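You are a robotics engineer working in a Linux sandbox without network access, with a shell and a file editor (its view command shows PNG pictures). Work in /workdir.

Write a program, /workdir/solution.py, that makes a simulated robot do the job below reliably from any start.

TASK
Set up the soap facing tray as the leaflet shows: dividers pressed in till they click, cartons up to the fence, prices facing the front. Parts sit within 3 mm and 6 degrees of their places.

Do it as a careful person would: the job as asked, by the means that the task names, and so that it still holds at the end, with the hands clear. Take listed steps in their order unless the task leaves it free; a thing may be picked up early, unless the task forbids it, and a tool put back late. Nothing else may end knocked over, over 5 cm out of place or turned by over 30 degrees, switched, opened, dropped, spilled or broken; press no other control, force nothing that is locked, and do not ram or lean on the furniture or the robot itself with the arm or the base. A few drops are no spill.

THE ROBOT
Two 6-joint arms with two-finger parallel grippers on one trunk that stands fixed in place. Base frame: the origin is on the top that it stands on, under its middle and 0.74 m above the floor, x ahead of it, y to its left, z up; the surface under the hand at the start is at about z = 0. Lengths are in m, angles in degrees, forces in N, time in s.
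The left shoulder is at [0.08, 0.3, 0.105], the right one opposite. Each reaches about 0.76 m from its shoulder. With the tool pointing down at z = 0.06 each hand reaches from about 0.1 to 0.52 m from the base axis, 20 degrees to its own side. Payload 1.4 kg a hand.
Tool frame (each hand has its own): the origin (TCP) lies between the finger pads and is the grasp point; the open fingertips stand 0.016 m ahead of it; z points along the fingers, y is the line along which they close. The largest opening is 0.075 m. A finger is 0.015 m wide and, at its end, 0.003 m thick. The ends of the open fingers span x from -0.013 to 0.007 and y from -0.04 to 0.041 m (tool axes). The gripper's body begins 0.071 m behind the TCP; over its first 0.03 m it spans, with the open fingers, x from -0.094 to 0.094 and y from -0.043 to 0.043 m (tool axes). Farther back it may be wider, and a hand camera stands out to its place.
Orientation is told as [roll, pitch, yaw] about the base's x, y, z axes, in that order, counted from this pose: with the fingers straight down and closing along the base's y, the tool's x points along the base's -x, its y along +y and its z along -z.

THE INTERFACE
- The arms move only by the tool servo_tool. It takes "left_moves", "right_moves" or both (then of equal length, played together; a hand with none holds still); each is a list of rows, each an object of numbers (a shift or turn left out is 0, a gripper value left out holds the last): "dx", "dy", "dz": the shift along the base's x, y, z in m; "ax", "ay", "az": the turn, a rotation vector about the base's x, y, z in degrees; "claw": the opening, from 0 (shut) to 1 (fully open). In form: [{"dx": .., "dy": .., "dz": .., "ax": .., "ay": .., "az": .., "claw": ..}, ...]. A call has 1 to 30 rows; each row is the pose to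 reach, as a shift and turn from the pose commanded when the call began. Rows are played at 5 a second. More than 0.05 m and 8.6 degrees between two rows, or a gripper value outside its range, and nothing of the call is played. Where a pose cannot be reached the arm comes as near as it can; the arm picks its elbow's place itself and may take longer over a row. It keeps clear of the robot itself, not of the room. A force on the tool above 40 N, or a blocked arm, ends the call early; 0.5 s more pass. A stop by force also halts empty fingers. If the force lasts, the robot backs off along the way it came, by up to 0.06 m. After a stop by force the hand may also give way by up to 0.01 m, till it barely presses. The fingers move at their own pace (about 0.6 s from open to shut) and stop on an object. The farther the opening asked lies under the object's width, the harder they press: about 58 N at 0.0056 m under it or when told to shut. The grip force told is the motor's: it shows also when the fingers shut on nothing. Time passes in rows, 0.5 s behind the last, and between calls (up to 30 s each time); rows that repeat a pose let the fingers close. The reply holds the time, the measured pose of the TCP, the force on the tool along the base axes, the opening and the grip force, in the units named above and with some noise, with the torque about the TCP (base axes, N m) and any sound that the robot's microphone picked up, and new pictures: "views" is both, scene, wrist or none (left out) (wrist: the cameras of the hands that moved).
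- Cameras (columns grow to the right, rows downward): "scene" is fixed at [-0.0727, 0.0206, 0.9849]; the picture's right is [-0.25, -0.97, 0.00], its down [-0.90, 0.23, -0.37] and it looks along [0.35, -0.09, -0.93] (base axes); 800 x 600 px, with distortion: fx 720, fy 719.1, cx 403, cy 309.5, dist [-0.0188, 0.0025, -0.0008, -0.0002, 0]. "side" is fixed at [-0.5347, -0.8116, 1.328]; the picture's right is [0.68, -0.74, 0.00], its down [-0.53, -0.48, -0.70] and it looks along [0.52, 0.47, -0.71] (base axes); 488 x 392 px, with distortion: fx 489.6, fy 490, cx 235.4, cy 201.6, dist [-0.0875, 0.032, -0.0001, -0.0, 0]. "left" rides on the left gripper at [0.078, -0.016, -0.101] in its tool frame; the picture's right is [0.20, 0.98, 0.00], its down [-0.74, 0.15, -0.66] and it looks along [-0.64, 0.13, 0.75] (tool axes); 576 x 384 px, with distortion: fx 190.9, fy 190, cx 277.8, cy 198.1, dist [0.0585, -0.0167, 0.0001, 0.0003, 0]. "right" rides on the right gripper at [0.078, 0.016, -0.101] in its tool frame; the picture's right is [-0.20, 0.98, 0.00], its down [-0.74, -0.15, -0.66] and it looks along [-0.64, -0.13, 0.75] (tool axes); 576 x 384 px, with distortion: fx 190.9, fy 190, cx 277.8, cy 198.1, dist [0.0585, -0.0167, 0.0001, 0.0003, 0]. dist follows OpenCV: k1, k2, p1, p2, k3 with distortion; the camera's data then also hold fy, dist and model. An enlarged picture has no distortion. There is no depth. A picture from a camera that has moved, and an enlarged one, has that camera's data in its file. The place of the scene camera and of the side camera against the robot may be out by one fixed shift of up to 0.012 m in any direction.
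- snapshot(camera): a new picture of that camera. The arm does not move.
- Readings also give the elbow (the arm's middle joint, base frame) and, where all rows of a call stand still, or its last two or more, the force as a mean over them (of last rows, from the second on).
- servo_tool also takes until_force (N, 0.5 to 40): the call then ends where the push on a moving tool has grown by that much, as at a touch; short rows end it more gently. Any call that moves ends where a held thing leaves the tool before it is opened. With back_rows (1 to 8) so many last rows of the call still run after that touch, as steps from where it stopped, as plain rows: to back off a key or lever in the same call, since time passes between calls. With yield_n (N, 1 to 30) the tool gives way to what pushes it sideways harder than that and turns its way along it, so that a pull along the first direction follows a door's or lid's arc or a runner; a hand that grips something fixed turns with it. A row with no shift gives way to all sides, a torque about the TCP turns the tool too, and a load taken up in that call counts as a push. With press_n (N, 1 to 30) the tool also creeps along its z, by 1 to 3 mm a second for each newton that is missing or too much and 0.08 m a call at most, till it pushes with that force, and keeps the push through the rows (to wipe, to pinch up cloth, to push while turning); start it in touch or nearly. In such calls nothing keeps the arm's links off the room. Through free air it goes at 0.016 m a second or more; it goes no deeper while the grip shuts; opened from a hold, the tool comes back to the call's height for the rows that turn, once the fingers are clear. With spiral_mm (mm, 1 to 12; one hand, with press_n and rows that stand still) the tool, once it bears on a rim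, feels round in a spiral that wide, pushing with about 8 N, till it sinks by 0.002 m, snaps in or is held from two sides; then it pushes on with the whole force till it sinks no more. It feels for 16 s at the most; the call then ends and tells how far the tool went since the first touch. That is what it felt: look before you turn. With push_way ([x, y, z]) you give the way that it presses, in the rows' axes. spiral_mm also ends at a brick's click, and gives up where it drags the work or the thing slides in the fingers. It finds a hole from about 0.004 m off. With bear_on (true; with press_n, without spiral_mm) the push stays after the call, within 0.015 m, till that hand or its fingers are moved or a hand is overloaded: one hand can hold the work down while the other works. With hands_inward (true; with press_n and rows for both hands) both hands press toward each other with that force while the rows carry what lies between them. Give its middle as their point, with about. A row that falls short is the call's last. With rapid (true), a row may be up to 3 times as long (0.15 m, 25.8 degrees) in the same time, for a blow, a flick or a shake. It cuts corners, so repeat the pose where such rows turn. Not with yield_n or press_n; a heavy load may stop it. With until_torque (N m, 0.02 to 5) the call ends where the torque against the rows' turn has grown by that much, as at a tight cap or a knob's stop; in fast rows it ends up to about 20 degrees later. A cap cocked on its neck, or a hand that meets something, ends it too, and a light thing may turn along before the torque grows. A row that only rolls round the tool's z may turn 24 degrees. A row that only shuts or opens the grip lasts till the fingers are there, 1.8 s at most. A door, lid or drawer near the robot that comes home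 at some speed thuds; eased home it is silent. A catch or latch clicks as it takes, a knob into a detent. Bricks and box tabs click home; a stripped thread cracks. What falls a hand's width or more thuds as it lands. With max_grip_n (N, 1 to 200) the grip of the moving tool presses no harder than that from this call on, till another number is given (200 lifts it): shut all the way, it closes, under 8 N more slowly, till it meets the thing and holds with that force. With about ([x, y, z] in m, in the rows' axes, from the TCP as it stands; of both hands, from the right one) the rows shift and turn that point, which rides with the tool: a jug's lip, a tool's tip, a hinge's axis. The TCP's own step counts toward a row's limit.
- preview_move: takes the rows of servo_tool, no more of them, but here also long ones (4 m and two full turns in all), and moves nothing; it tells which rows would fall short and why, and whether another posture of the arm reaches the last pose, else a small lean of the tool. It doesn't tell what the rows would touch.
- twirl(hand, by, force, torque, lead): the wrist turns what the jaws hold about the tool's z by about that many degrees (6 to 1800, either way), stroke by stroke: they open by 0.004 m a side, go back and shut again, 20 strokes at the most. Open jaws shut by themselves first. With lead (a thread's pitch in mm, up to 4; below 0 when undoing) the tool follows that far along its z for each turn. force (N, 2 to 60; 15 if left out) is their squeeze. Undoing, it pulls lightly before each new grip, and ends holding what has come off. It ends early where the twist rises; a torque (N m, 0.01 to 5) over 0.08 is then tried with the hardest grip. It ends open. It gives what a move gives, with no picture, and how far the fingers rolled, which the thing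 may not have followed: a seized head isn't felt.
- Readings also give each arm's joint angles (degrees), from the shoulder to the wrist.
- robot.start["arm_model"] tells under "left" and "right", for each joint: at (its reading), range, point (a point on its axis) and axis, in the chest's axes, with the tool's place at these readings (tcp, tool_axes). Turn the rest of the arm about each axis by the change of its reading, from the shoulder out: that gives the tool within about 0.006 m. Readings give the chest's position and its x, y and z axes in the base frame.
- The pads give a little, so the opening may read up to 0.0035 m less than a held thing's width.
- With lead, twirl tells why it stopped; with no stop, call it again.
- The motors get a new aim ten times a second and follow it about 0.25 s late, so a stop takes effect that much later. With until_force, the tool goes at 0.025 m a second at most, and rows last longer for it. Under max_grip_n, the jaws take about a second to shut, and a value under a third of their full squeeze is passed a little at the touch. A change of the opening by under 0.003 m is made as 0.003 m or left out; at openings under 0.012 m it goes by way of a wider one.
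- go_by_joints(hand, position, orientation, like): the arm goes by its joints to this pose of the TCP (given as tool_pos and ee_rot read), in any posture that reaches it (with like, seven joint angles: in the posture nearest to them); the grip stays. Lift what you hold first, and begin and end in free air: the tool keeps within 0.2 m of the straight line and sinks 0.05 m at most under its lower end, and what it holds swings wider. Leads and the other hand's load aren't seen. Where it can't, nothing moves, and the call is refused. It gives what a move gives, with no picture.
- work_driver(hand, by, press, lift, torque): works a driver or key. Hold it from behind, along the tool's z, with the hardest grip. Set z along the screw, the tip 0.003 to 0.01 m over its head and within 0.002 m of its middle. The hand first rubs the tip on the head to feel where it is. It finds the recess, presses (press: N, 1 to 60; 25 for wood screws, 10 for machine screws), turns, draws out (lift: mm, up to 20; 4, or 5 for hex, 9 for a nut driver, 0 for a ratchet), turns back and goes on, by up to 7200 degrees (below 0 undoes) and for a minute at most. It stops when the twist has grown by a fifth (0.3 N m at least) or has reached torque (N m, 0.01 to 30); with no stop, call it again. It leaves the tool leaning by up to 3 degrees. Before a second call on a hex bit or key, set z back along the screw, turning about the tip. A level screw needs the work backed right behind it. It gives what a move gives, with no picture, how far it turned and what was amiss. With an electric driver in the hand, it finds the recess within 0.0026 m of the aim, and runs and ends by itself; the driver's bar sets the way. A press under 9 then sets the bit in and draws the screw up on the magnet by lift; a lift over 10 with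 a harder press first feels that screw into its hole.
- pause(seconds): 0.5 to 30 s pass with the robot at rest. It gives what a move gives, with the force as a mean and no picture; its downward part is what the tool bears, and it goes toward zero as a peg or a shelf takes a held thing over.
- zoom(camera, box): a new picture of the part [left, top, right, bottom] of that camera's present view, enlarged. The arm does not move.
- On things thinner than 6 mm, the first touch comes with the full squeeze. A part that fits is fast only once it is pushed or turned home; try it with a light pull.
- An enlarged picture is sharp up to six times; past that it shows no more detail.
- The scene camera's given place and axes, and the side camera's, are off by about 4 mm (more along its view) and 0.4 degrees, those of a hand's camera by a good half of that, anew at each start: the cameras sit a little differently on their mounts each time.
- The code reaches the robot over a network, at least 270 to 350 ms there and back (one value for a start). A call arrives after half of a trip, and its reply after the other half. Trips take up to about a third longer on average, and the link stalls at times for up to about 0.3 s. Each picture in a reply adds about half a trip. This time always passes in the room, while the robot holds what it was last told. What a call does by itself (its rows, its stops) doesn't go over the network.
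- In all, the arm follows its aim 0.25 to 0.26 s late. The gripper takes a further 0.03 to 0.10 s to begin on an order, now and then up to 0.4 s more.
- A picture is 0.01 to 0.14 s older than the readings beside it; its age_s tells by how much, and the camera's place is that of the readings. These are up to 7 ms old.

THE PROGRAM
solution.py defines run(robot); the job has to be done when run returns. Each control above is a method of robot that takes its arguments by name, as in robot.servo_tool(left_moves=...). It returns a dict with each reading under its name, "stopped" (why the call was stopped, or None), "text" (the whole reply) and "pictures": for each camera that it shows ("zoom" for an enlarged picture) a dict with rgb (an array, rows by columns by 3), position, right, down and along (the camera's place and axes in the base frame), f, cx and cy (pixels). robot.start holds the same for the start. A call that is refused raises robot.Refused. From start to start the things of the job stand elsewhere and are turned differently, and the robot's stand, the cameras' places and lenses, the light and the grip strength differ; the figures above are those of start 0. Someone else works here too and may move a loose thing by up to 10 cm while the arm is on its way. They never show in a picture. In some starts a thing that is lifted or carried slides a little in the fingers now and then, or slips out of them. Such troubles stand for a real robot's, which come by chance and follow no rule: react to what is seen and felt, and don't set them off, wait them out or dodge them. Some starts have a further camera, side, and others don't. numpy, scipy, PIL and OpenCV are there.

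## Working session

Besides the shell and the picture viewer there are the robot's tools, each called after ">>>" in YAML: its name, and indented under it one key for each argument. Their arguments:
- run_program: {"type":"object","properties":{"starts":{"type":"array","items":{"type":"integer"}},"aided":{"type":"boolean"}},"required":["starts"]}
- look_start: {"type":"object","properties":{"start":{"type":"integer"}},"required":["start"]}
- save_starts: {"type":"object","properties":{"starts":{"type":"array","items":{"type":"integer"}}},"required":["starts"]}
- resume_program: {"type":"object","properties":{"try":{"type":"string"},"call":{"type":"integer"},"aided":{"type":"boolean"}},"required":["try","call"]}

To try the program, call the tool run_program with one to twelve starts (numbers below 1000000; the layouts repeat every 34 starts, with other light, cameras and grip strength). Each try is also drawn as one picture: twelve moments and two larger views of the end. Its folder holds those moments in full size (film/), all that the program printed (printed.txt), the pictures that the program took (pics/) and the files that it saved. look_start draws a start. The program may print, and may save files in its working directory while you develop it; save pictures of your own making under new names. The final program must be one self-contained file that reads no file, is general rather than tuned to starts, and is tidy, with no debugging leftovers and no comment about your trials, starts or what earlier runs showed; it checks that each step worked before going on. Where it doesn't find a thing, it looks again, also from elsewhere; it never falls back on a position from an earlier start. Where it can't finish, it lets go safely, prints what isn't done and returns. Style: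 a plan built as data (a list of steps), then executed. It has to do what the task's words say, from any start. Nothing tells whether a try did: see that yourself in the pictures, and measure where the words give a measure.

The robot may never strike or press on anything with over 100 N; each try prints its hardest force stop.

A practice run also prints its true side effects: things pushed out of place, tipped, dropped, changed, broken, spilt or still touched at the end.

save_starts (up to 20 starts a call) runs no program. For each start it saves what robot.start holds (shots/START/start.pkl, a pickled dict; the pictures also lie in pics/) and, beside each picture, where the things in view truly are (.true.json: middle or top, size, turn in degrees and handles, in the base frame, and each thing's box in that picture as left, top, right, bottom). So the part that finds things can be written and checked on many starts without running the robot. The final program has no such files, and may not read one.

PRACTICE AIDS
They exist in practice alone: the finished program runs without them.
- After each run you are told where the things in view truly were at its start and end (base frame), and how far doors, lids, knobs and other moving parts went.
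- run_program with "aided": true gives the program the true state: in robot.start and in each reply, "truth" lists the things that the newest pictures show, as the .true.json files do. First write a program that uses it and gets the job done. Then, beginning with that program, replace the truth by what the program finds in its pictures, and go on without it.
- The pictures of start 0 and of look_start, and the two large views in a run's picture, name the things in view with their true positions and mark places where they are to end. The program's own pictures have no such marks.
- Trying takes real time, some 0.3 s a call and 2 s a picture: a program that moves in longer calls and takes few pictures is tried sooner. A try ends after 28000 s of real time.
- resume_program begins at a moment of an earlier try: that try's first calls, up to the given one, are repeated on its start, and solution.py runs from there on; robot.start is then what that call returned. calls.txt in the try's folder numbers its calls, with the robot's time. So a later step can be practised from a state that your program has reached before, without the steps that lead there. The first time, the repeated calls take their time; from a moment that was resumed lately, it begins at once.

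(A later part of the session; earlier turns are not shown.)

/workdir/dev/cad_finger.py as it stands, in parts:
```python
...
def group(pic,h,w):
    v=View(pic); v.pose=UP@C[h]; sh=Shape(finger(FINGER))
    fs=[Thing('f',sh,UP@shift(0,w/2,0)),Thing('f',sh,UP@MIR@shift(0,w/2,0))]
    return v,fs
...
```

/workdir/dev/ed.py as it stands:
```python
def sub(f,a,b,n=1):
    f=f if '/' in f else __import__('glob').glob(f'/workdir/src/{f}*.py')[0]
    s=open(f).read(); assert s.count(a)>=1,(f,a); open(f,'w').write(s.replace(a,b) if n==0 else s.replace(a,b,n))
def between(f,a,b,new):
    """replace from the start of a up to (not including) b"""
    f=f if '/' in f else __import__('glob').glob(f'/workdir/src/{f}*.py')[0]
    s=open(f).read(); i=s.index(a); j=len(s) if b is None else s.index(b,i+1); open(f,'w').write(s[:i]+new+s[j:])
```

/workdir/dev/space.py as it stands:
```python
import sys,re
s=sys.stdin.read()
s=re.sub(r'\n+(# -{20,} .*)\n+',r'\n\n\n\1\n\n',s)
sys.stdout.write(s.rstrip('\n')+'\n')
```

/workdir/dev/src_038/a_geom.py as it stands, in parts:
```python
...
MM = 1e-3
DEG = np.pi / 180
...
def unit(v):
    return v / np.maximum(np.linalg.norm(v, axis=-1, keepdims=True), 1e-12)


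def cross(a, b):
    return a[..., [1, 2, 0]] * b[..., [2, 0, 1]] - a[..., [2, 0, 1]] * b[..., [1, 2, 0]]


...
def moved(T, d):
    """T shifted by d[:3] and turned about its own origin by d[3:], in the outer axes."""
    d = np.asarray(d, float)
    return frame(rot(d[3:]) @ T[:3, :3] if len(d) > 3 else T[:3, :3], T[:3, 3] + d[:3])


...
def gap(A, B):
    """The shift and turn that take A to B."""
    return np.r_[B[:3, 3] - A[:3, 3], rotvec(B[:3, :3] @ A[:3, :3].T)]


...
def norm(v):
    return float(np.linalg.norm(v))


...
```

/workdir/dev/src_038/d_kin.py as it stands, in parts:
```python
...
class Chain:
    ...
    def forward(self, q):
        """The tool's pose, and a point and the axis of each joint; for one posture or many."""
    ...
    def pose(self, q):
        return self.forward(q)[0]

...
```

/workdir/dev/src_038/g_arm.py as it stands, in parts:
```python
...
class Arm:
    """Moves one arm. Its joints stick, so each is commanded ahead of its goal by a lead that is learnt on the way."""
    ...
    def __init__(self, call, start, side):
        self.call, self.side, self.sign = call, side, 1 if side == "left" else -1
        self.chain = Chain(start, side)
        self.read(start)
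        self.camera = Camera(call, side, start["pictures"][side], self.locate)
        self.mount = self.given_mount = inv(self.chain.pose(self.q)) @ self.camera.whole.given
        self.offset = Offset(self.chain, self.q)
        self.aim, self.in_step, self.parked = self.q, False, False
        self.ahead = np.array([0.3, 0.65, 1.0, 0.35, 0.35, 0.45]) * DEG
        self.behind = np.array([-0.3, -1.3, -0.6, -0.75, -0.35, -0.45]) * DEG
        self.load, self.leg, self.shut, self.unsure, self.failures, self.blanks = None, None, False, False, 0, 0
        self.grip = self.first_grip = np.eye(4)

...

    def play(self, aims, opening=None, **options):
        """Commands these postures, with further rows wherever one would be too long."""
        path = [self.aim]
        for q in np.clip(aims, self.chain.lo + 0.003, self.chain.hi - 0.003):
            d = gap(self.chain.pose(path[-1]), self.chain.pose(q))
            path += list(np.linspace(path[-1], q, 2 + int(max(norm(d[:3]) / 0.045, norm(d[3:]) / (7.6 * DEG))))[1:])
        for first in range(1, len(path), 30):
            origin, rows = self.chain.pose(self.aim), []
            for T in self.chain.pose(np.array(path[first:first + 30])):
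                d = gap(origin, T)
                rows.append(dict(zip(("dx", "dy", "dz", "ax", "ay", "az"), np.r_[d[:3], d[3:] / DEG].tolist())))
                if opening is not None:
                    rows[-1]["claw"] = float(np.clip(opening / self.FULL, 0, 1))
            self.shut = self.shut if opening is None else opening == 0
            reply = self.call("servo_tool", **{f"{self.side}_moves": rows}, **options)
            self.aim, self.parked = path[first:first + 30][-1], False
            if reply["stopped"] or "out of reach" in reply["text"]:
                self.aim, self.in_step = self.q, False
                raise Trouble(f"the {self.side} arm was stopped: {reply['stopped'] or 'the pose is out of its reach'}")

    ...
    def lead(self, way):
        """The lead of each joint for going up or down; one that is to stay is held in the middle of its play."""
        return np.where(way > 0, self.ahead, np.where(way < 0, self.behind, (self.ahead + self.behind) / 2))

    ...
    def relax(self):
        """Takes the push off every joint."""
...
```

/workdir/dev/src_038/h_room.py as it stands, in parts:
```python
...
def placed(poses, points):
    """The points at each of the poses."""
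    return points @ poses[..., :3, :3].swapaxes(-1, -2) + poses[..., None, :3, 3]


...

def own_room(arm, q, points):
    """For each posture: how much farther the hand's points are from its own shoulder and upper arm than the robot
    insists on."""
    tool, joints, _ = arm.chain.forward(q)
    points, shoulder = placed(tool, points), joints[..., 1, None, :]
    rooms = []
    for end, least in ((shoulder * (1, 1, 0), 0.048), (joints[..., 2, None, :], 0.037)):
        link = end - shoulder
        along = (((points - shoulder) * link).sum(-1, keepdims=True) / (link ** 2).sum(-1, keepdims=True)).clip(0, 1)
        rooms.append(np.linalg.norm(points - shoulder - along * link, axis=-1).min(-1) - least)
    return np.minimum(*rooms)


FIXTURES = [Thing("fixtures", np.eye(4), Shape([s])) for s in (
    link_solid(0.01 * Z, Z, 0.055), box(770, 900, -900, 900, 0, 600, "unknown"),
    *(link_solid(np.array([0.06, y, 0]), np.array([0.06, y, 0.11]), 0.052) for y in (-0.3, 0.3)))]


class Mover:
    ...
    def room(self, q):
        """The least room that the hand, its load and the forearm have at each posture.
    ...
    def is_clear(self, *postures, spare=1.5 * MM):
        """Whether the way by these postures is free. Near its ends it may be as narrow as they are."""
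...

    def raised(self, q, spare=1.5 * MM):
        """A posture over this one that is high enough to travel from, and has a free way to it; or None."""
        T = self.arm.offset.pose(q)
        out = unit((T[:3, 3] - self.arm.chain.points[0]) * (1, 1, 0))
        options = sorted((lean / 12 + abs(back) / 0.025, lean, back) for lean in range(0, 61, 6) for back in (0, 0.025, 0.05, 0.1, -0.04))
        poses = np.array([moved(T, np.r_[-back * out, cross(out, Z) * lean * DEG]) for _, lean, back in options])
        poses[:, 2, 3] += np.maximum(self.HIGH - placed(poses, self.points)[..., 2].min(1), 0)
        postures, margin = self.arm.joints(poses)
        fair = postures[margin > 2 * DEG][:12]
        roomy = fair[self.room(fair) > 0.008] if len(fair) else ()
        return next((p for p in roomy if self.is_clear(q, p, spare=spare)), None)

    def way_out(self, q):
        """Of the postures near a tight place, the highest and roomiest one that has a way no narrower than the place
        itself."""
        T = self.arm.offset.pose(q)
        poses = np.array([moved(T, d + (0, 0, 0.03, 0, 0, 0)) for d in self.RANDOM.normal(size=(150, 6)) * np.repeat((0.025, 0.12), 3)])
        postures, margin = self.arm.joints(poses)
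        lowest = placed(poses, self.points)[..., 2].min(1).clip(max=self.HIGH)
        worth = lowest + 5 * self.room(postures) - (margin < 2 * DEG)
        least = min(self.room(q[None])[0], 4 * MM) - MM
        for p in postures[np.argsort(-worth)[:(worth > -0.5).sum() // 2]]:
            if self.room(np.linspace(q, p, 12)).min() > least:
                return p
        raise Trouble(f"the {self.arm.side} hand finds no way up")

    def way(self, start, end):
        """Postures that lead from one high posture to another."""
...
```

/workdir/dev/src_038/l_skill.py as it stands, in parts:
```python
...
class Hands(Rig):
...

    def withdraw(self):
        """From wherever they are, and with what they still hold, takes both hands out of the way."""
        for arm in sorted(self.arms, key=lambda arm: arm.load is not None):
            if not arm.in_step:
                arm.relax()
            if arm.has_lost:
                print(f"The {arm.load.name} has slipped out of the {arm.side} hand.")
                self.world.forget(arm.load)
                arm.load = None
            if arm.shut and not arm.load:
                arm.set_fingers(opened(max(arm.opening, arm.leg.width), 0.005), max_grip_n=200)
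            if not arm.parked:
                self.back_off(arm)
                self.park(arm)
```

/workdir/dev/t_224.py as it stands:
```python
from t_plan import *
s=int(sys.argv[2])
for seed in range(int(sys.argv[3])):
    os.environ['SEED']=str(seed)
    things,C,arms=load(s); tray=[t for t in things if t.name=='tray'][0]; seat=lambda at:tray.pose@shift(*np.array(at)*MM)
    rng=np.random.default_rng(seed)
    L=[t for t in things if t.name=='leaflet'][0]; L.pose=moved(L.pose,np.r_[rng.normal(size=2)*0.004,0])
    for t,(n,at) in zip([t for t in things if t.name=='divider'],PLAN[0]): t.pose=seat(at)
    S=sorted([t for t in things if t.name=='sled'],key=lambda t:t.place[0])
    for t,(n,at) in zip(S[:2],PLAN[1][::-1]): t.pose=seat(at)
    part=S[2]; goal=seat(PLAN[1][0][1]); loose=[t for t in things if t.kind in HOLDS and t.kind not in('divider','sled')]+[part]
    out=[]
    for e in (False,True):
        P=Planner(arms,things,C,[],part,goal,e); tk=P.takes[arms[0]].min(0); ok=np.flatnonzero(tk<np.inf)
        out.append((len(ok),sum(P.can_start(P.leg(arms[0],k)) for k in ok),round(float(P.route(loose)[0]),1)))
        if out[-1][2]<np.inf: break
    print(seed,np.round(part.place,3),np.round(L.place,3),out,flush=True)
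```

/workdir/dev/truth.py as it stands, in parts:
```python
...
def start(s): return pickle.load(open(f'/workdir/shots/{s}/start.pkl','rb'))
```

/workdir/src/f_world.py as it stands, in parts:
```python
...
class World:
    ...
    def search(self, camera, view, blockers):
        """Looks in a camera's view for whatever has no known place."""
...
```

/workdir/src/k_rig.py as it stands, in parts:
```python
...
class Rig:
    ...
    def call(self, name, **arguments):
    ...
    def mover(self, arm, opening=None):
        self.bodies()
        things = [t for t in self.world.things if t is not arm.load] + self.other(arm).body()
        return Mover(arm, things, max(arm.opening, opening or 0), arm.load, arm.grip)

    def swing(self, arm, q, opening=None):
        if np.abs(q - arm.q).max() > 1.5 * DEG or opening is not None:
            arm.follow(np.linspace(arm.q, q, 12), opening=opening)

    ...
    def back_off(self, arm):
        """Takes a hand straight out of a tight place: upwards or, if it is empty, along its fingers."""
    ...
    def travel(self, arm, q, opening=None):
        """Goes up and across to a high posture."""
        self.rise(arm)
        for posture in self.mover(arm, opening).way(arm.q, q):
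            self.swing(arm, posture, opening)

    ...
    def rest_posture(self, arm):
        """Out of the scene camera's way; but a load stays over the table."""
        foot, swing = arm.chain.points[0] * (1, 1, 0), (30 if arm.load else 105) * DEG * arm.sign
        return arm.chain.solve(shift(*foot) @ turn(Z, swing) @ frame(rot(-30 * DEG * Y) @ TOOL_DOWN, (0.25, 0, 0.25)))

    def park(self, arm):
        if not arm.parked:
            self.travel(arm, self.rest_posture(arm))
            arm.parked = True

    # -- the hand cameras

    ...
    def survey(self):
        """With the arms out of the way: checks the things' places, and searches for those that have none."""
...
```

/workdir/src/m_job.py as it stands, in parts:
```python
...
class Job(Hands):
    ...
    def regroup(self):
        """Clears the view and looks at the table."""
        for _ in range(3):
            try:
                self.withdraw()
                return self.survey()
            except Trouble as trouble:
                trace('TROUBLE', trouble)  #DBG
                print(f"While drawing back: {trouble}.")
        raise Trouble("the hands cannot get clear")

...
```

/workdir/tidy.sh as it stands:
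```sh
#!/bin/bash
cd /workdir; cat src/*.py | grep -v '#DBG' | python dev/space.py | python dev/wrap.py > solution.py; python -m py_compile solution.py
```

```bash
cd /workdir/dev; export OMP_NUM_THREADS=1; cat > t_other.py <<'EOF'
from t_188 import *
import re
A={h:Arm(None,start(25),h) for h in('left','right')}
def segd(p,a,b):
    t=np.clip(((p-a)*(b-a)).sum(-1)/((b-a)**2).sum(-1),0,1); return np.linalg.norm(p-a-t[...,None]*(b-a),axis=-1)
out=[]
for f in sorted(glob.glob('../runs/0[23]*/texts.txt')):
    Q={'left':[],'right':[]}; N=[]
    for l in open(f):
        m=[re.search(h+r'_joint angles: (\[[^]]*\])',l) for h in Q]
        if all(m):
            N.append((l.split()[0],'reach' in l))
            for h,x in zip(Q,m): Q[h].append(np.array(eval(x.group(1)))[[0,1,3,4,5,6]]*DEG)
    if not N: continue
    F={h:A[h].chain.forward(np.array(Q[h])) for h in Q}
    for h,o in (('left','right'),('right','left')):
        T,P,_=F[h]; W=placed(T,A[h].chain.wrist[None])[:,0]; O=F[o][1]
        dw,dk=segd(W,O[:,1],O[:,2]),segd(P[:,3],O[:,1],O[:,2]); k=dw.argmin()
        out.append((round(dw.min(),3),round(dk.min(),3),f.split('/')[2],h,N[k],np.round(T[k,:3,3],2).tolist(),np.round(O[k,1:3],3).tolist()))
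for o in sorted(out)[:14]: print(o)
print(len(out))
EOF
python t_other.py x x
```

```text
(np.float64(0.128), np.float64(0.136), '030_start59', 'right', ('421', False), [0.21, 0.26, 0.13], [[0.055, 0.319, 0.105], [0.074, 0.247, 0.358]])
(np.float64(0.13), np.float64(0.127), '028_start49', 'left', ('911', False), [0.2, -0.19, 0.1], [[0.055, -0.319, 0.105], [0.075, -0.243, 0.357]])
(np.float64(0.137), np.float64(0.137), '034_start165', 'left', ('599', False), [0.18, -0.18, 0.13], [[0.055, -0.319, 0.105], [0.073, -0.249, 0.359]])
(np.float64(0.139), np.float64(0.148), '037_start211', 'left', ('544', False), [0.15, -0.19, 0.15], [[0.055, -0.319, 0.105], [0.073, -0.249, 0.359]])
(np.float64(0.14), np.float64(0.15), '037_start177', 'left', ('558', False), [0.15, -0.18, 0.13], [[0.055, -0.319, 0.105], [0.073, -0.25, 0.359]])
(np.float64(0.142), np.float64(0.135), '031_start76', 'left', ('474', False), [0.23, -0.16, 0.14], [[0.055, -0.319, 0.105], [0.074, -0.245, 0.358]])
(np.float64(0.142), np.float64(0.153), '033_start143', 'left', ('584', False), [0.15, -0.19, 0.14], [[0.055, -0.319, 0.105], [0.074, -0.248, 0.359]])
(np.float64(0.143), np.float64(0.133), '033_start144', 'left', ('429', False), [0.23, -0.17, 0.13], [[0.055, -0.319, 0.105], [0.074, -0.246, 0.358]])
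(np.float64(0.143), np.float64(0.134), '022_start2', 'right', ('381', False), [0.31, 0.16, 0.15], [[0.054, 0.319, 0.105], [0.074, 0.248, 0.358]])
(np.float64(0.145), np.float64(0.136), '033_start138', 'right', ('332', False), [0.3, 0.16, 0.15], [[0.055, 0.319, 0.105], [0.074, 0.245, 0.358]])
(np.float64(0.146), np.float64(0.133), '024_start13', 'left', ('551', False), [0.21, -0.17, 0.14], [[0.055, -0.319, 0.105], [0.074, -0.248, 0.359]])
(np.float64(0.146), np.float64(0.137), '021_start2', 'right', ('390', False), [0.31, 0.16, 0.15], [[0.055, 0.319, 0.105], [0.074, 0.247, 0.358]])
(np.float64(0.147), np.float64(0.134), '025_start13', 'left', ('592', False), [0.21, -0.17, 0.14], [[0.055, -0.319, 0.105], [0.074, -0.25, 0.359]])
(np.float64(0.147), np.float64(0.17), '028_start48', 'left', ('721', False), [0.17, -0.16, 0.17], [[0.055, -0.319, 0.105], [0.073, -0.25, 0.359]])
194
```

```bash
cd /workdir/dev; export OMP_NUM_THREADS=1; cp -r ../src /tmp/src_before; python - <<'EOF'
from ed import *
between('h_room','def own_room(arm, q, points):','FIXTURES = [','''def own_room(arm, q, points):
    """For each posture: how much more room there is than the robot insists on.

    That is between the hand's points and its own shoulder and upper arm, and between the wrist and the parked arm."""
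    tool, joints, _ = arm.chain.forward(q)
    hand, wrist, shoulder = placed(tool, points), placed(tool, arm.chain.wrist[None]), joints[..., 1, None, :]
    links = [(hand, shoulder, shoulder * (1, 1, 0), 0.048), (hand, shoulder, joints[..., 2, None, :], 0.037),
             (wrist, *PARKED_UPPER_ARM * (1, -arm.sign, 1), 0.137)]
    rooms = []
    for spots, root, end, least in links:
        link = end - root
        along = (((spots - root) * link).sum(-1, keepdims=True) / (link ** 2).sum(-1, keepdims=True)).clip(0, 1)
        rooms.append(np.linalg.norm(spots - root - along * link, axis=-1).min(-1) - least)
    return np.min(rooms, axis=0)


PARKED_UPPER_ARM = np.array([[0.055, 0.319, 0.105], [0.074, 0.247, 0.358]])
''')
between('h_room','    def raised(self','    def way_out','''    def raised(self, q, spare=1.5 * MM):
        """A posture over this one that is high enough to travel from, and has a free way to it; or None.

        It lies to one side only if it has to."""
        T = self.arm.offset.pose(q)
        out = unit((T[:3, 3] - self.arm.chain.points[0]) * (1, 1, 0))
        across = cross(out, Z)
        options = sorted((lean / 12 + abs(back) / 0.025, lean, back) for lean in range(0, 61, 6) for back in (0, 0.025, 0.05, 0.1, -0.04))
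        for asides in ((0,), (0.03, -0.03)):
            poses = np.array([moved(T, np.r_[aside * across - back * out, across * lean * DEG]) for (_, lean, back), aside in product(options, asides)])
            poses[:, 2, 3] += np.maximum(self.HIGH - placed(poses, self.points)[..., 2].min(1), 0)
            postures, margin = self.arm.joints(poses)
            fair = postures[margin > 2 * DEG][:12]
            for p in fair[self.room(fair) > 0.008] if len(fair) else ():
                if self.is_clear(q, p, spare=spare):
                    return p
        return None

''')
sub('h_room','''            if self.room(np.linspace(q, p, 12)).min() > least:''','''            if self.room(np.linspace(q, p, 12)).min() > least and self.arm.may_go(p):''')
sub('g_arm','''            origin, rows = self.chain.pose(self.aim), []
            for T in self.chain.pose(np.array(path[first:first + 30])):
                d = gap(origin, T)
                rows.append(dict(zip(("dx", "dy", "dz", "ax", "ay", "az"), np.r_[d[:3], d[3:] / DEG].tolist())))
                if opening is not None:
                    rows[-1]["claw"] = float(np.clip(opening / self.FULL, 0, 1))
            self.shut = self.shut if opening is None else opening == 0
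''','''            claw = {} if opening is None else {"claw": float(np.clip(opening / self.FULL, 0, 1))}
            rows = [row | claw for row in self.rows(path[first:first + 30])]
            self.shut = self.shut if opening is None else opening == 0
''')
sub('g_arm','''                self.aim, self.in_step = self.q, False
''','''                self.aim, self.in_step, self.balks = self.q, False, self.balks + (not reply["stopped"])
''')
sub('g_arm','''    def play(self, aims''','''    def rows(self, path):
        """Postures as shifts and turns from the commanded pose."""
        steps = [gap(self.chain.pose(self.aim), T) for T in self.chain.pose(np.array(path))]
        return [dict(zip(("dx", "dy", "dz", "ax", "ay", "az"), np.r_[d[:3], d[3:] / DEG].tolist())) for d in steps]

    def may_go(self, q):
        """Whether the robot's own guard would let the arm swing to a posture."""
        rows = self.rows(np.linspace(self.q, q, 9)[1:] + self.lead(q - self.q))
        return "fall short" not in self.call("preview_move", **{f"{self.side}_moves": rows})["text"]

    def play(self, aims''')
sub('g_arm','''        self.load, self.leg, self.shut, self.unsure, self.failures, self.blanks = None, None, False, False, 0, 0
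''','''        self.load, self.leg, self.shut, self.unsure = None, None, False, False
        self.failures = self.blanks = self.balks = 0
''')
sub('k_rig','''            self.travel(arm, self.rest_posture(arm))
            arm.parked = True

    # -- the hand''','''            self.travel(arm, self.rest_posture(arm))
            arm.parked, arm.balks = True, 0

    # -- the hand''')
between('l_skill','    def withdraw(self):','            if arm.has_lost','''    def withdraw(self):
        """From wherever they are, and with what they still hold, takes both hands out of the way.

        An arm that has balked at going straight back takes a way that the robot's guard allows."""
        for arm in sorted(self.arms, key=lambda arm: arm.load is not None):
            if not arm.in_step and arm.balks < 2:
                arm.relax()
''')
sub('l_skill','''            if not arm.parked:
                self.back_off(arm)
''','''            if arm.balks >= 2:
                self.swing(arm, self.mover(arm).way_out(arm.q))
            if not arm.parked:
                self.back_off(arm)
''')
sub('m_job','''        for _ in range(3):
            try:
                self.withdraw()
                return self.survey()''','''        for _ in range(6):
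            try:
                self.withdraw()
                return self.survey()''')
EOF
cat ed.py; diff -r /tmp/src_before ../src | head -150; python -c "import sys; print(sys.version)"; time python t_224.py x 20 10
```

```text
def sub(f,a,b,n=1):
    f=f if '/' in f else __import__('glob').glob(f'/workdir/src/{f}*.py')[0]
    s=open(f).read(); assert s.count(a)>=1,(f,a); open(f,'w').write(s.replace(a,b) if n==0 else s.replace(a,b,n))
def between(f,a,b,new):
    """replace from the start of a up to (not including) b"""
    f=f if '/' in f else __import__('glob').glob(f'/workdir/src/{f}*.py')[0]
    s=open(f).read(); i=s.index(a); j=len(s) if b is None else s.index(b,i+1); open(f,'w').write(s[:i]+new+s[j:])
diff -r /tmp/src_before/g_arm.py ../src/g_arm.py
90c90,91
<         self.load, self.leg, self.shut, self.unsure, self.failures, self.blanks = None, None, False, False, 0, 0
---
>         self.load, self.leg, self.shut, self.unsure = None, None, False, False
>         self.failures = self.blanks = self.balks = 0
133a135,144
>     def rows(self, path):
>         """Postures as shifts and turns from the commanded pose."""
>         steps = [gap(self.chain.pose(self.aim), T) for T in self.chain.pose(np.array(path))]
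>         return [dict(zip(("dx", "dy", "dz", "ax", "ay", "az"), np.r_[d[:3], d[3:] / DEG].tolist())) for d in steps]
> 
>     def may_go(self, q):
>         """Whether the robot's own guard would let the arm swing to a posture."""
>         rows = self.rows(np.linspace(self.q, q, 9)[1:] + self.lead(q - self.q))
>         return "fall short" not in self.call("preview_move", **{f"{self.side}_moves": rows})["text"]
> 
141,146c152,153
<             origin, rows = self.chain.pose(self.aim), []
<             for T in self.chain.pose(np.array(path[first:first + 30])):
<                 d = gap(origin, T)
<                 rows.append(dict(zip(("dx", "dy", "dz", "ax", "ay", "az"), np.r_[d[:3], d[3:] / DEG].tolist())))
<                 if opening is not None:
<                     rows[-1]["claw"] = float(np.clip(opening / self.FULL, 0, 1))
---
>             claw = {} if opening is None else {"claw": float(np.clip(opening / self.FULL, 0, 1))}
>             rows = [row | claw for row in self.rows(path[first:first + 30])]
151c158
<                 self.aim, self.in_step = self.q, False
---
>                 self.aim, self.in_step, self.balks = self.q, False, self.balks + (not reply["stopped"])
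diff -r /tmp/src_before/h_room.py ../src/h_room.py
66,67c66,68
<     """For each posture: how much farther the hand's points are from its own shoulder and upper arm than the robot
<     insists on."""
---
>     """For each posture: how much more room there is than the robot insists on.
> 
>     That is between the hand's points and its own shoulder and upper arm, and between the wrist and the parked arm."""
69c70,72
<     points, shoulder = placed(tool, points), joints[..., 1, None, :]
---
>     hand, wrist, shoulder = placed(tool, points), placed(tool, arm.chain.wrist[None]), joints[..., 1, None, :]
>     links = [(hand, shoulder, shoulder * (1, 1, 0), 0.048), (hand, shoulder, joints[..., 2, None, :], 0.037),
>              (wrist, *PARKED_UPPER_ARM * (1, -arm.sign, 1), 0.137)]
71,75c74,78
<     for end, least in ((shoulder * (1, 1, 0), 0.048), (joints[..., 2, None, :], 0.037)):
<         link = end - shoulder
<         along = (((points - shoulder) * link).sum(-1, keepdims=True) / (link ** 2).sum(-1, keepdims=True)).clip(0, 1)
<         rooms.append(np.linalg.norm(points - shoulder - along * link, axis=-1).min(-1) - least)
<     return np.minimum(*rooms)
---
>     for spots, root, end, least in links:
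>         link = end - root
>         along = (((spots - root) * link).sum(-1, keepdims=True) / (link ** 2).sum(-1, keepdims=True)).clip(0, 1)
>         rooms.append(np.linalg.norm(spots - root - along * link, axis=-1).min(-1) - least)
>     return np.min(rooms, axis=0)
77a81
> PARKED_UPPER_ARM = np.array([[0.055, 0.319, 0.105], [0.074, 0.247, 0.358]])
122c126,128
<         """A posture over this one that is high enough to travel from, and has a free way to it; or None."""
---
>         """A posture over this one that is high enough to travel from, and has a free way to it; or None.
> 
>         It lies to one side only if it has to."""
124a131
>         across = cross(out, Z)
126,131c133,141
<         poses = np.array([moved(T, np.r_[-back * out, cross(out, Z) * lean * DEG]) for _, lean, back in options])
<         poses[:, 2, 3] += np.maximum(self.HIGH - placed(poses, self.points)[..., 2].min(1), 0)
<         postures, margin = self.arm.joints(poses)
<         fair = postures[margin > 2 * DEG][:12]
<         roomy = fair[self.room(fair) > 0.008] if len(fair) else ()
<         return next((p for p in roomy if self.is_clear(q, p, spare=spare)), None)
---
>         for asides in ((0,), (0.03, -0.03)):
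>             poses = np.array([moved(T, np.r_[aside * across - back * out, across * lean * DEG]) for (_, lean, back), aside in product(options, asides)])
>             poses[:, 2, 3] += np.maximum(self.HIGH - placed(poses, self.points)[..., 2].min(1), 0)
>             postures, margin = self.arm.joints(poses)
>             fair = postures[margin > 2 * DEG][:12]
>             for p in fair[self.room(fair) > 0.008] if len(fair) else ():
>                 if self.is_clear(q, p, spare=spare):
>                     return p
>         return None
143c153
<             if self.room(np.linspace(q, p, 12)).min() > least:
---
>             if self.room(np.linspace(q, p, 12)).min() > least and self.arm.may_go(p):
diff -r /tmp/src_before/k_rig.py ../src/k_rig.py
108c108
<             arm.parked = True
---
>             arm.parked, arm.balks = True, 0
diff -r /tmp/src_before/l_skill.py ../src/l_skill.py
338c338,340
<         """From wherever they are, and with what they still hold, takes both hands out of the way."""
---
>         """From wherever they are, and with what they still hold, takes both hands out of the way.
> 
>         An arm that has balked at going straight back takes a way that the robot's guard allows."""
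340c342
<             if not arm.in_step:
---
>             if not arm.in_step and arm.balks < 2:
347a350,351
>             if arm.balks >= 2:
>                 self.swing(arm, self.mover(arm).way_out(arm.q))
diff -r /tmp/src_before/m_job.py ../src/m_job.py
116c116
<         for _ in range(3):
---
>         for _ in range(6):
3.13.15 (main, Aug  5 2026, 12:25:43) [GCC 15.3.0]
0 [0.57 0.36 0.03] [ 0.55  0.1  -0.  ] [(3, 3, 3.0)]
1 [0.57 0.36 0.03] [ 0.55  0.1  -0.  ] [(3, 3, 3.0)]
2 [0.57 0.36 0.03] [ 0.55  0.09 -0.  ] [(3, 3, 3.0)]
3 [0.57 0.36 0.03] [ 0.56  0.09 -0.  ] [(3, 3, 3.0)]
4 [0.57 0.36 0.03] [ 0.55  0.1  -0.  ] [(3, 3, 3.1)]
5 [0.57 0.36 0.03] [ 0.55  0.09 -0.  ] [(3, 3, 3.2)]
6 [0.57 0.36 0.03] [ 0.55  0.1  -0.  ] [(3, 3, 3.0)]
7 [0.57 0.36 0.03] [ 0.55  0.1  -0.  ] [(3, 3, 3.0)]
8 [0.57 0.36 0.03] [ 0.54  0.09 -0.  ] [(2, 2, 3.3)]
9 [0.57 0.36 0.03] [ 0.55  0.1  -0.  ] [(3, 3, 3.2)]
real	0m2.950s
user	0m2.930s
sys	0m0.068s
```

```bash
cd /workdir && ./tidy.sh && python dev/lint.py | grep -vE '^unused (local|parameter)'; wc solution.py; diff <(cat dev/solution_038.py) solution.py
```

```text
unused globals ['carton_shape', 'run', 'ticket_shape']
attribute/method clashes {'value': ['Fit'], 'aim': ['Hands'], 'locate': ['Arm'], 'weight': ['Offset'], 'doubt': ['Fit'], 'bend': ['Offset'], 'view': ['Camera'], 'lead': ['Arm'], 'corners': ['Thing'], 'pose': ['Chain', 'Offset', 'Arm'], 'call': ['Rig'], 'hidden': ['Planner'], 'height': ['Hands'], 'leg': ['Planner']}
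unused methods []
stored, never read []
defined twice []
  3135  20204 163268 solution.py
1544c1544,1545
<         self.load, self.leg, self.shut, self.unsure, self.failures, self.blanks = None, None, False, False, 0, 0
---
>         self.load, self.leg, self.shut, self.unsure = None, None, False, False
>         self.failures = self.blanks = self.balks = 0
1588a1590,1599
>     def rows(self, path):
>         """Postures as shifts and turns from the commanded pose."""
>         steps = [gap(self.chain.pose(self.aim), T) for T in self.chain.pose(np.array(path))]
>         return [dict(zip(("dx", "dy", "dz", "ax", "ay", "az"), np.r_[d[:3], d[3:] / DEG].tolist())) for d in steps]
> 
>     def may_go(self, q):
>         """Whether the robot's own guard would let the arm swing to a posture."""
>         rows = self.rows(np.linspace(self.q, q, 9)[1:] + self.lead(q - self.q))
>         return "fall short" not in self.call("preview_move", **{f"{self.side}_moves": rows})["text"]
> 
1596,1601c1607,1608
<             origin, rows = self.chain.pose(self.aim), []
<             for T in self.chain.pose(np.array(path[first:first + 30])):
<                 d = gap(origin, T)
<                 rows.append(dict(zip(("dx", "dy", "dz", "ax", "ay", "az"), np.r_[d[:3], d[3:] / DEG].tolist())))
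<                 if opening is not None:
<                     rows[-1]["claw"] = float(np.clip(opening / self.FULL, 0, 1))
---
>             claw = {} if opening is None else {"claw": float(np.clip(opening / self.FULL, 0, 1))}
>             rows = [row | claw for row in self.rows(path[first:first + 30])]
1606c1613
<                 self.aim, self.in_step = self.q, False
---
>                 self.aim, self.in_step, self.balks = self.q, False, self.balks + (not reply["stopped"])
1785,1786c1792,1794
<     """For each posture: how much farther the hand's points are from its own shoulder and upper arm than the robot
<     insists on."""
---
>     """For each posture: how much more room there is than the robot insists on.
> 
>     That is between the hand's points and its own shoulder and upper arm, and between the wrist and the parked arm."""
1788c1796,1798
<     points, shoulder = placed(tool, points), joints[..., 1, None, :]
---
>     hand, wrist, shoulder = placed(tool, points), placed(tool, arm.chain.wrist[None]), joints[..., 1, None, :]
>     links = [(hand, shoulder, shoulder * (1, 1, 0), 0.048), (hand, shoulder, joints[..., 2, None, :], 0.037),
>              (wrist, *PARKED_UPPER_ARM * (1, -arm.sign, 1), 0.137)]
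1790,1794c1800,1804
<     for end, least in ((shoulder * (1, 1, 0), 0.048), (joints[..., 2, None, :], 0.037)):
<         link = end - shoulder
<         along = (((points - shoulder) * link).sum(-1, keepdims=True) / (link ** 2).sum(-1, keepdims=True)).clip(0, 1)
<         rooms.append(np.linalg.norm(points - shoulder - along * link, axis=-1).min(-1) - least)
<     return np.minimum(*rooms)
---
>     for spots, root, end, least in links:
>         link = end - root
>         along = (((spots - root) * link).sum(-1, keepdims=True) / (link ** 2).sum(-1, keepdims=True)).clip(0, 1)
>         rooms.append(np.linalg.norm(spots - root - along * link, axis=-1).min(-1) - least)
>     return np.min(rooms, axis=0)
1796a1807
> PARKED_UPPER_ARM = np.array([[0.055, 0.319, 0.105], [0.074, 0.247, 0.358]])
1843c1854,1856
<         """A posture over this one that is high enough to travel from, and has a free way to it; or None."""
---
>         """A posture over this one that is high enough to travel from, and has a free way to it; or None.
> 
>         It lies to one side only if it has to."""
1845a1859
>         across = cross(out, Z)
1848,1853c1862,1871
<         poses = np.array([moved(T, np.r_[-back * out, cross(out, Z) * lean * DEG]) for _, lean, back in options])
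<         poses[:, 2, 3] += np.maximum(self.HIGH - placed(poses, self.points)[..., 2].min(1), 0)
<         postures, margin = self.arm.joints(poses)
<         fair = postures[margin > 2 * DEG][:12]
<         roomy = fair[self.room(fair) > 0.008] if len(fair) else ()
<         return next((p for p in roomy if self.is_clear(q, p, spare=spare)), None)
---
>         for asides in ((0,), (0.03, -0.03)):
>             poses = np.array([moved(T, np.r_[aside * across - back * out, across * lean * DEG])
>                               for (_, lean, back), aside in product(options, asides)])
>             poses[:, 2, 3] += np.maximum(self.HIGH - placed(poses, self.points)[..., 2].min(1), 0)
>             postures, margin = self.arm.joints(poses)
>             fair = postures[margin > 2 * DEG][:12]
>             for p in fair[self.room(fair) > 0.008] if len(fair) else ():
>                 if self.is_clear(q, p, spare=spare):
>                     return p
>         return None
1866c1884
<             if self.room(np.linspace(q, p, 12)).min() > least:
---
>             if self.room(np.linspace(q, p, 12)).min() > least and self.arm.may_go(p):
2392c2410
<             arm.parked = True
---
>             arm.parked, arm.balks = True, 0
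2494c2512
<                   [Freedom(views, views[0].pose, [2 * MM] * 3 + [0.25 * DEG] * 3)], tries=10)
---
>                   [Freedom(views, views[0].pose, [4 * MM] * 3 + [0.25 * DEG] * 3)], tries=20, hops=10)
2570c2588
<             self.fit_mount(arm, [arm.camera.close_up(apply(arm.pose, FINGERTIPS), anew=True)])
---
>             self.fit_mount(arm, [arm.camera.whole, arm.camera.close_up(apply(arm.pose, FINGERTIPS), anew=True)])
2919c2937,2939
<         """From wherever they are, and with what they still hold, takes both hands out of the way."""
---
>         """From wherever they are, and with what they still hold, takes both hands out of the way.
> 
>         An arm that has balked at going straight back takes a way that the robot's guard allows."""
2921c2941
<             if not arm.in_step:
---
>             if not arm.in_step and arm.balks < 2:
2928a2949,2950
>             if arm.balks >= 2:
>                 self.swing(arm, self.mover(arm).way_out(arm.q))
3048c3070
<         for _ in range(3):
---
>         for _ in range(6):
```

```bash
cd /workdir && export OMP_NUM_THREADS=1; cat dev/t_plan3.py; sed -n 1870,1892p solution.py; sed -n 2930,2965p solution.py; sed -n 3060,3135p solution.py
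```

```text
from t_plan import *
def ways(arms,things,leg,prev):
    arm,part=leg.arm,leg.part; other=[a for a in arms if a is not arm][0]; th=things+other.body(); out=''
    try:
        m=Mover(arm,th,opened(leg.width,leg.gap)); hover=max(leg.rise_in,leg.depth+0.01)
        q0=arm.joints(moved(part.pose@leg.tool,Z*hover))[0]; q1=m.raised(q0,spare=3.5*MM)
        if q1 is None: return '!over'
        out+='v'*(len(m.way(m.raised(arm.q,spare=3.5*MM),q1))-1)
        if not m.is_clear(q1,q0,spare=4*MM): return '!down'
        m=Mover(arm,[t for t in th if t is not part],leg.width,part,inv(leg.tool))
        q1=m.raised(arm.joints(moved(part.pose@leg.tool,Z*leg.rise_in))[0],spare=3.5*MM)
        if q1 is None: return '!up'
        q2=m.raised(arm.joints(moved(leg.to@leg.tool,Z*(leg.rise_out or 0)))[0],spare=3.5*MM) if leg.rise_out else arm.joints(leg.to@leg.tool)[0]
        if q2 is None: return '!over2'
        out+='w'*(len(m.way(q1,q2))-1)
    except Trouble as e: return '!'+str(e)
    return out
for s in map(int,sys.argv[1:]):
    things,C,arms=load(s); tray=[t for t in things if t.name=='tray'][0]; done=[]; msg=''; t0=time.time(); seat=lambda at:tray.pose@shift(*np.array(at)*MM)
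    L=[t for t in things if t.name=='leaflet']
    near={t.name for t in things if t.kind in HOLDS and clearances(apply(t.pose,part_skin(t.name)),L,0.2).min()<0.075}
    for stage in PLAN:
      for name,at in sorted(stage,key=lambda st:-np.mean([norm(t.place-seat(st[1])[:3,3]) for t in things if t.name==st[0]]) if len({x[0] for x in stage})==1 else 0):
        goal=seat(at); free=[t for t in things if t.name==name and t not in done] or [Thing(name,goal)]; part=free[0]
        if name in near: msg+=' '+name.split()[-1][0]+':'
        for k in range(5 if name in near else 0):
            free=[t for t in things if t.name==name and t not in done]; loose=[t for t in things if t.kind in HOLDS and t not in done]
            for P in sorted((Planner(arms,things,C,[],p,goal,e) for p in free for e in (False,True)),key=lambda P:(P.eager,P.eager or P.direct[0],norm(P.part.place-goal[:3,3]))):
                price,legs=P.route(loose)
                if legs: break
            if not legs: msg+='FAIL'; part=P.part; break
            part=legs[0].part
            msg+='EAGER'*P.eager+('('+part.kind+')')*(part is not P.part)+''.join(l.arm.side[0].upper() for l in legs)+f'{price:.1f}'*int(price>3)+ways(arms,things,legs[0],None)
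            part.pose=legs[-1].to
            if legs[-1].is_last: break
            msg+='>'+(legs[-1].holder.name+'>' if legs[-1].holder else '')
        part.pose=goal; done.append(part)
    print(s,f'{time.time()-t0:.0f}s',msg,flush=True)
                    return p
        return None

    def way_out(self, q):
        """Of the postures near a tight place, the highest and roomiest one that has a way no narrower than the place
        itself."""
        T = self.arm.offset.pose(q)
        poses = np.array([moved(T, d + (0, 0, 0.03, 0, 0, 0))
                          for d in self.RANDOM.normal(size=(150, 6)) * np.repeat((0.025, 0.12), 3)])
        postures, margin = self.arm.joints(poses)
        lowest = placed(poses, self.points)[..., 2].min(1).clip(max=self.HIGH)
        worth = lowest + 5 * self.room(postures) - (margin < 2 * DEG)
        least = min(self.room(q[None])[0], 4 * MM) - MM
        for p in postures[np.argsort(-worth)[:(worth > -0.5).sum() // 2]]:
            if self.room(np.linspace(q, p, 12)).min() > least and self.arm.may_go(p):
                return p
        raise Trouble(f"the {self.arm.side} hand finds no way up")

    def way(self, start, end):
        """Postures that lead from one high posture to another."""
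        spread = np.array([0.15, 0.3, 0.25, 0.3, 0.25, 0.4]) * np.linspace(0.3, 1.6, 90)[:, None]
        for spare in (1.5 * MM, 5 * MM):
            if self.is_clear(start, end, spare=spare):
        if not legs[0].arm.load:
            self.take(legs[0])
        if len(legs) > 1:
            self.hand_over(*legs)
        (self.put_in if legs[-1].holder else self.put_down)(legs[-1])

    def withdraw(self):
        """From wherever they are, and with what they still hold, takes both hands out of the way.

        An arm that has balked at going straight back takes a way that the robot's guard allows."""
        for arm in sorted(self.arms, key=lambda arm: arm.load is not None):
            if not arm.in_step and arm.balks < 2:
                arm.relax()
            if arm.has_lost:
                print(f"The {arm.load.name} has slipped out of the {arm.side} hand.")
                self.world.forget(arm.load)
                arm.load = None
            if arm.shut and not arm.load:
                arm.set_fingers(opened(max(arm.opening, arm.leg.width), 0.005), max_grip_n=200)
            if arm.balks >= 2:
                self.swing(arm, self.mover(arm).way_out(arm.q))
            if not arm.parked:
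                self.back_off(arm)
                self.park(arm)


# ---------------------------------------------------------------- the job

class Job(Hands):
    """Works through a plan. Whether a step is done is judged anew from what the cameras show after every move."""

    TRIES, REFITS, TOLERANCE = 18, 9, 3 * MM

    def __init__(self, robot):
        super().__init__(robot)
        self.steps, self.done, self.aims, self.tries, self.refits = [], {}, {}, Counter(), Counter()
            _, legs = planner.route(loose) if planner.part in wanted else planner.put_away()
            if legs:
                return legs
        self.world.suspects.update(parts)
        for part in (part for part in parts if part.astray):
            self.world.forget(part)
        raise Trouble(f"no hand can bring the {step[0]} to its place")

    def regroup(self):
        """Clears the view and looks at the table."""
        for _ in range(6):
            try:
                self.withdraw()
                return self.survey()
            except Trouble as trouble:
                print(f"While drawing back: {trouble}.")
        raise Trouble("the hands cannot get clear")

    def farthest_first(self, stage):
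        """Of parts that are alike, the one with the longest way goes first: it has the choice, and empty slots to rest
        in."""
        parts = self.world.named(stage[0][0])
        if not parts or any(step[0] != stage[0][0] for step in stage):
            return stage
        return sorted(stage, key=lambda step: -sum(norm(t.place - self.seat(step)[:3, 3]) for t in parts))

    def attempt(self, step):
        """Makes one move towards a step, and looks at what has come of it."""
        refitted = False
        try:
            legs = self.route(step)
            self.go(legs)
            refitted = legs[0].in_place
        except Trouble as trouble:
            print(f"At the {step[0]}: {trouble}.")
        self.regroup()
        self.check_seating(step)
        if refitted:
            self.correct_aim(step)

    def work_through(self, plan):
        self.regroup()
        for stage in plan:
            self.steps += self.farthest_first(stage)
            while step := self.next_step():
                self.tries[step] += 1
                self.refits[step] += self.misfit(step) < np.inf
                if self.tries[step] > self.TRIES:
                    raise Trouble(f"the {step[0]} cannot be brought to its place")
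                self.attempt(step)

    def finish(self):
        """Sets down whatever is still held, and takes the hands clear."""
        for _ in range(3):
            try:
                self.withdraw()
                for part in self.loads():
                    _, legs = self.planner(part, part.pose).put_away()
                    if legs:
                        self.go(legs)
                        self.withdraw()
                return
            except Trouble as trouble:
                print(f"While finishing: {trouble}.")


def run(robot):
    job = Job(robot)
    try:
        job.begin()
        job.work_through(PLAN)
    except Trouble as trouble:
        print(f"Giving up: {trouble}.")
    job.finish()
    for step in (step for stage in PLAN for step in stage if job.misfit(step) > Job.TOLERANCE):
        print(f"Not done: the {step[0]} at {step[1]} mm on the tray.")
```

```bash
cd /workdir && export OMP_NUM_THREADS=1; head -20 dev/t_plan.py; cd dev; time timeout 170 python t_plan3.py 25 20 27 29 31 32 33 0 1 2 3 4 5 6 7 8
```

```text
from lib import *
import os
def park(a): return a.chain.solve(shift(.06,.3*a.sign,0)@turn(Z,105*DEG*a.sign)@frame(rot(Y*-30*DEG)@TOOL_DOWN,[.25,0,.25]))
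def load(s):
    L,cl=pickle.load(open(f'/workdir/parked/w{s}.pkl','rb')); things=[Thing(n,p) for n,p in L]; C=Clutter()
    if cl: C.__dict__.update(cl)
    arms=[Arm(None,start(s),h) for h in('left','right')]; rng=np.random.default_rng(int(os.environ.get('SEED',0))*100+s)
    for a in arms:
        a.q=park(a)
        if 'SEED' in os.environ: a.offset.state[:10]=rng.normal(size=10)*Offset.SPREAD[:10]
    return things,C,arms
if __name__=='__main__':
  for s in map(int,sys.argv[1:]):
    things,C,arms=load(s); tray=[t for t in things if t.name=='tray'][0]; done=[]; msg=''; t0=time.time(); seat=lambda at:tray.pose@shift(*np.array(at)*MM)
    for stage in PLAN:
      for name,at in sorted(stage,key=lambda st:-np.mean([norm(t.place-seat(st[1])[:3,3]) for t in things if t.name==st[0]]) if len({x[0] for x in stage})==1 else 0):
        goal=seat(at); msg+=' '+name.split()[-1][0]+':'
        for k in range(5):
            free=[t for t in things if t.name==name and t not in done]; loose=[t for t in things if t.kind in HOLDS and t not in done]
            for P in sorted((Planner(arms,things,C,[],p,goal) for p in free),key=lambda P:(P.direct[0],norm(P.part.place-goal[:3,3]))):
25 4s  s:L s:L s:Lw>L f:R c:R c:R
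20 2s  s:L s:L s:Lw f:R c:L c:R
27 2s  s:L s:L s:L3.1w>L f:L c:R c:R
29 3s  s:L s:L s:Lww f:L c:L c:R>L
31 2s  s:L s:L s:L f:R c:R c:R
32 2s  s:L s:L s:L f:L t:LR
33 3s  s:L s:L s:Lw f:L c:L c:R>L
0 1s  s:L s:L s:L f:R
1 1s  s:L s:L s:L f:R
2 5s  s:L s:Lw s:L f:L c:L c:R c:R3.5>L c:R>L
3 3s  s:L s:L s:Lw f:L c:R c:R>L
4 1s  s:L s:L s:L f:R
5 7s  s:L s:L s:L7.0w>L f:L c:L c:R c:R3.0>L c:R
6 3s  s:L s:L s:L f:L t:RL4.2 c:L c:R>L
7 2s  s:R s:R s:L>R f:R
8 1s  s:L s:L s:L f:L
real	0m44.847s
user	0m44.658s
sys	0m0.208s
```

```bash
cd /workdir && cp solution.py dev/solution_040.py && rm -rf dev/src_040 && cp -r src dev/src_040
```

```text
(no output)
```

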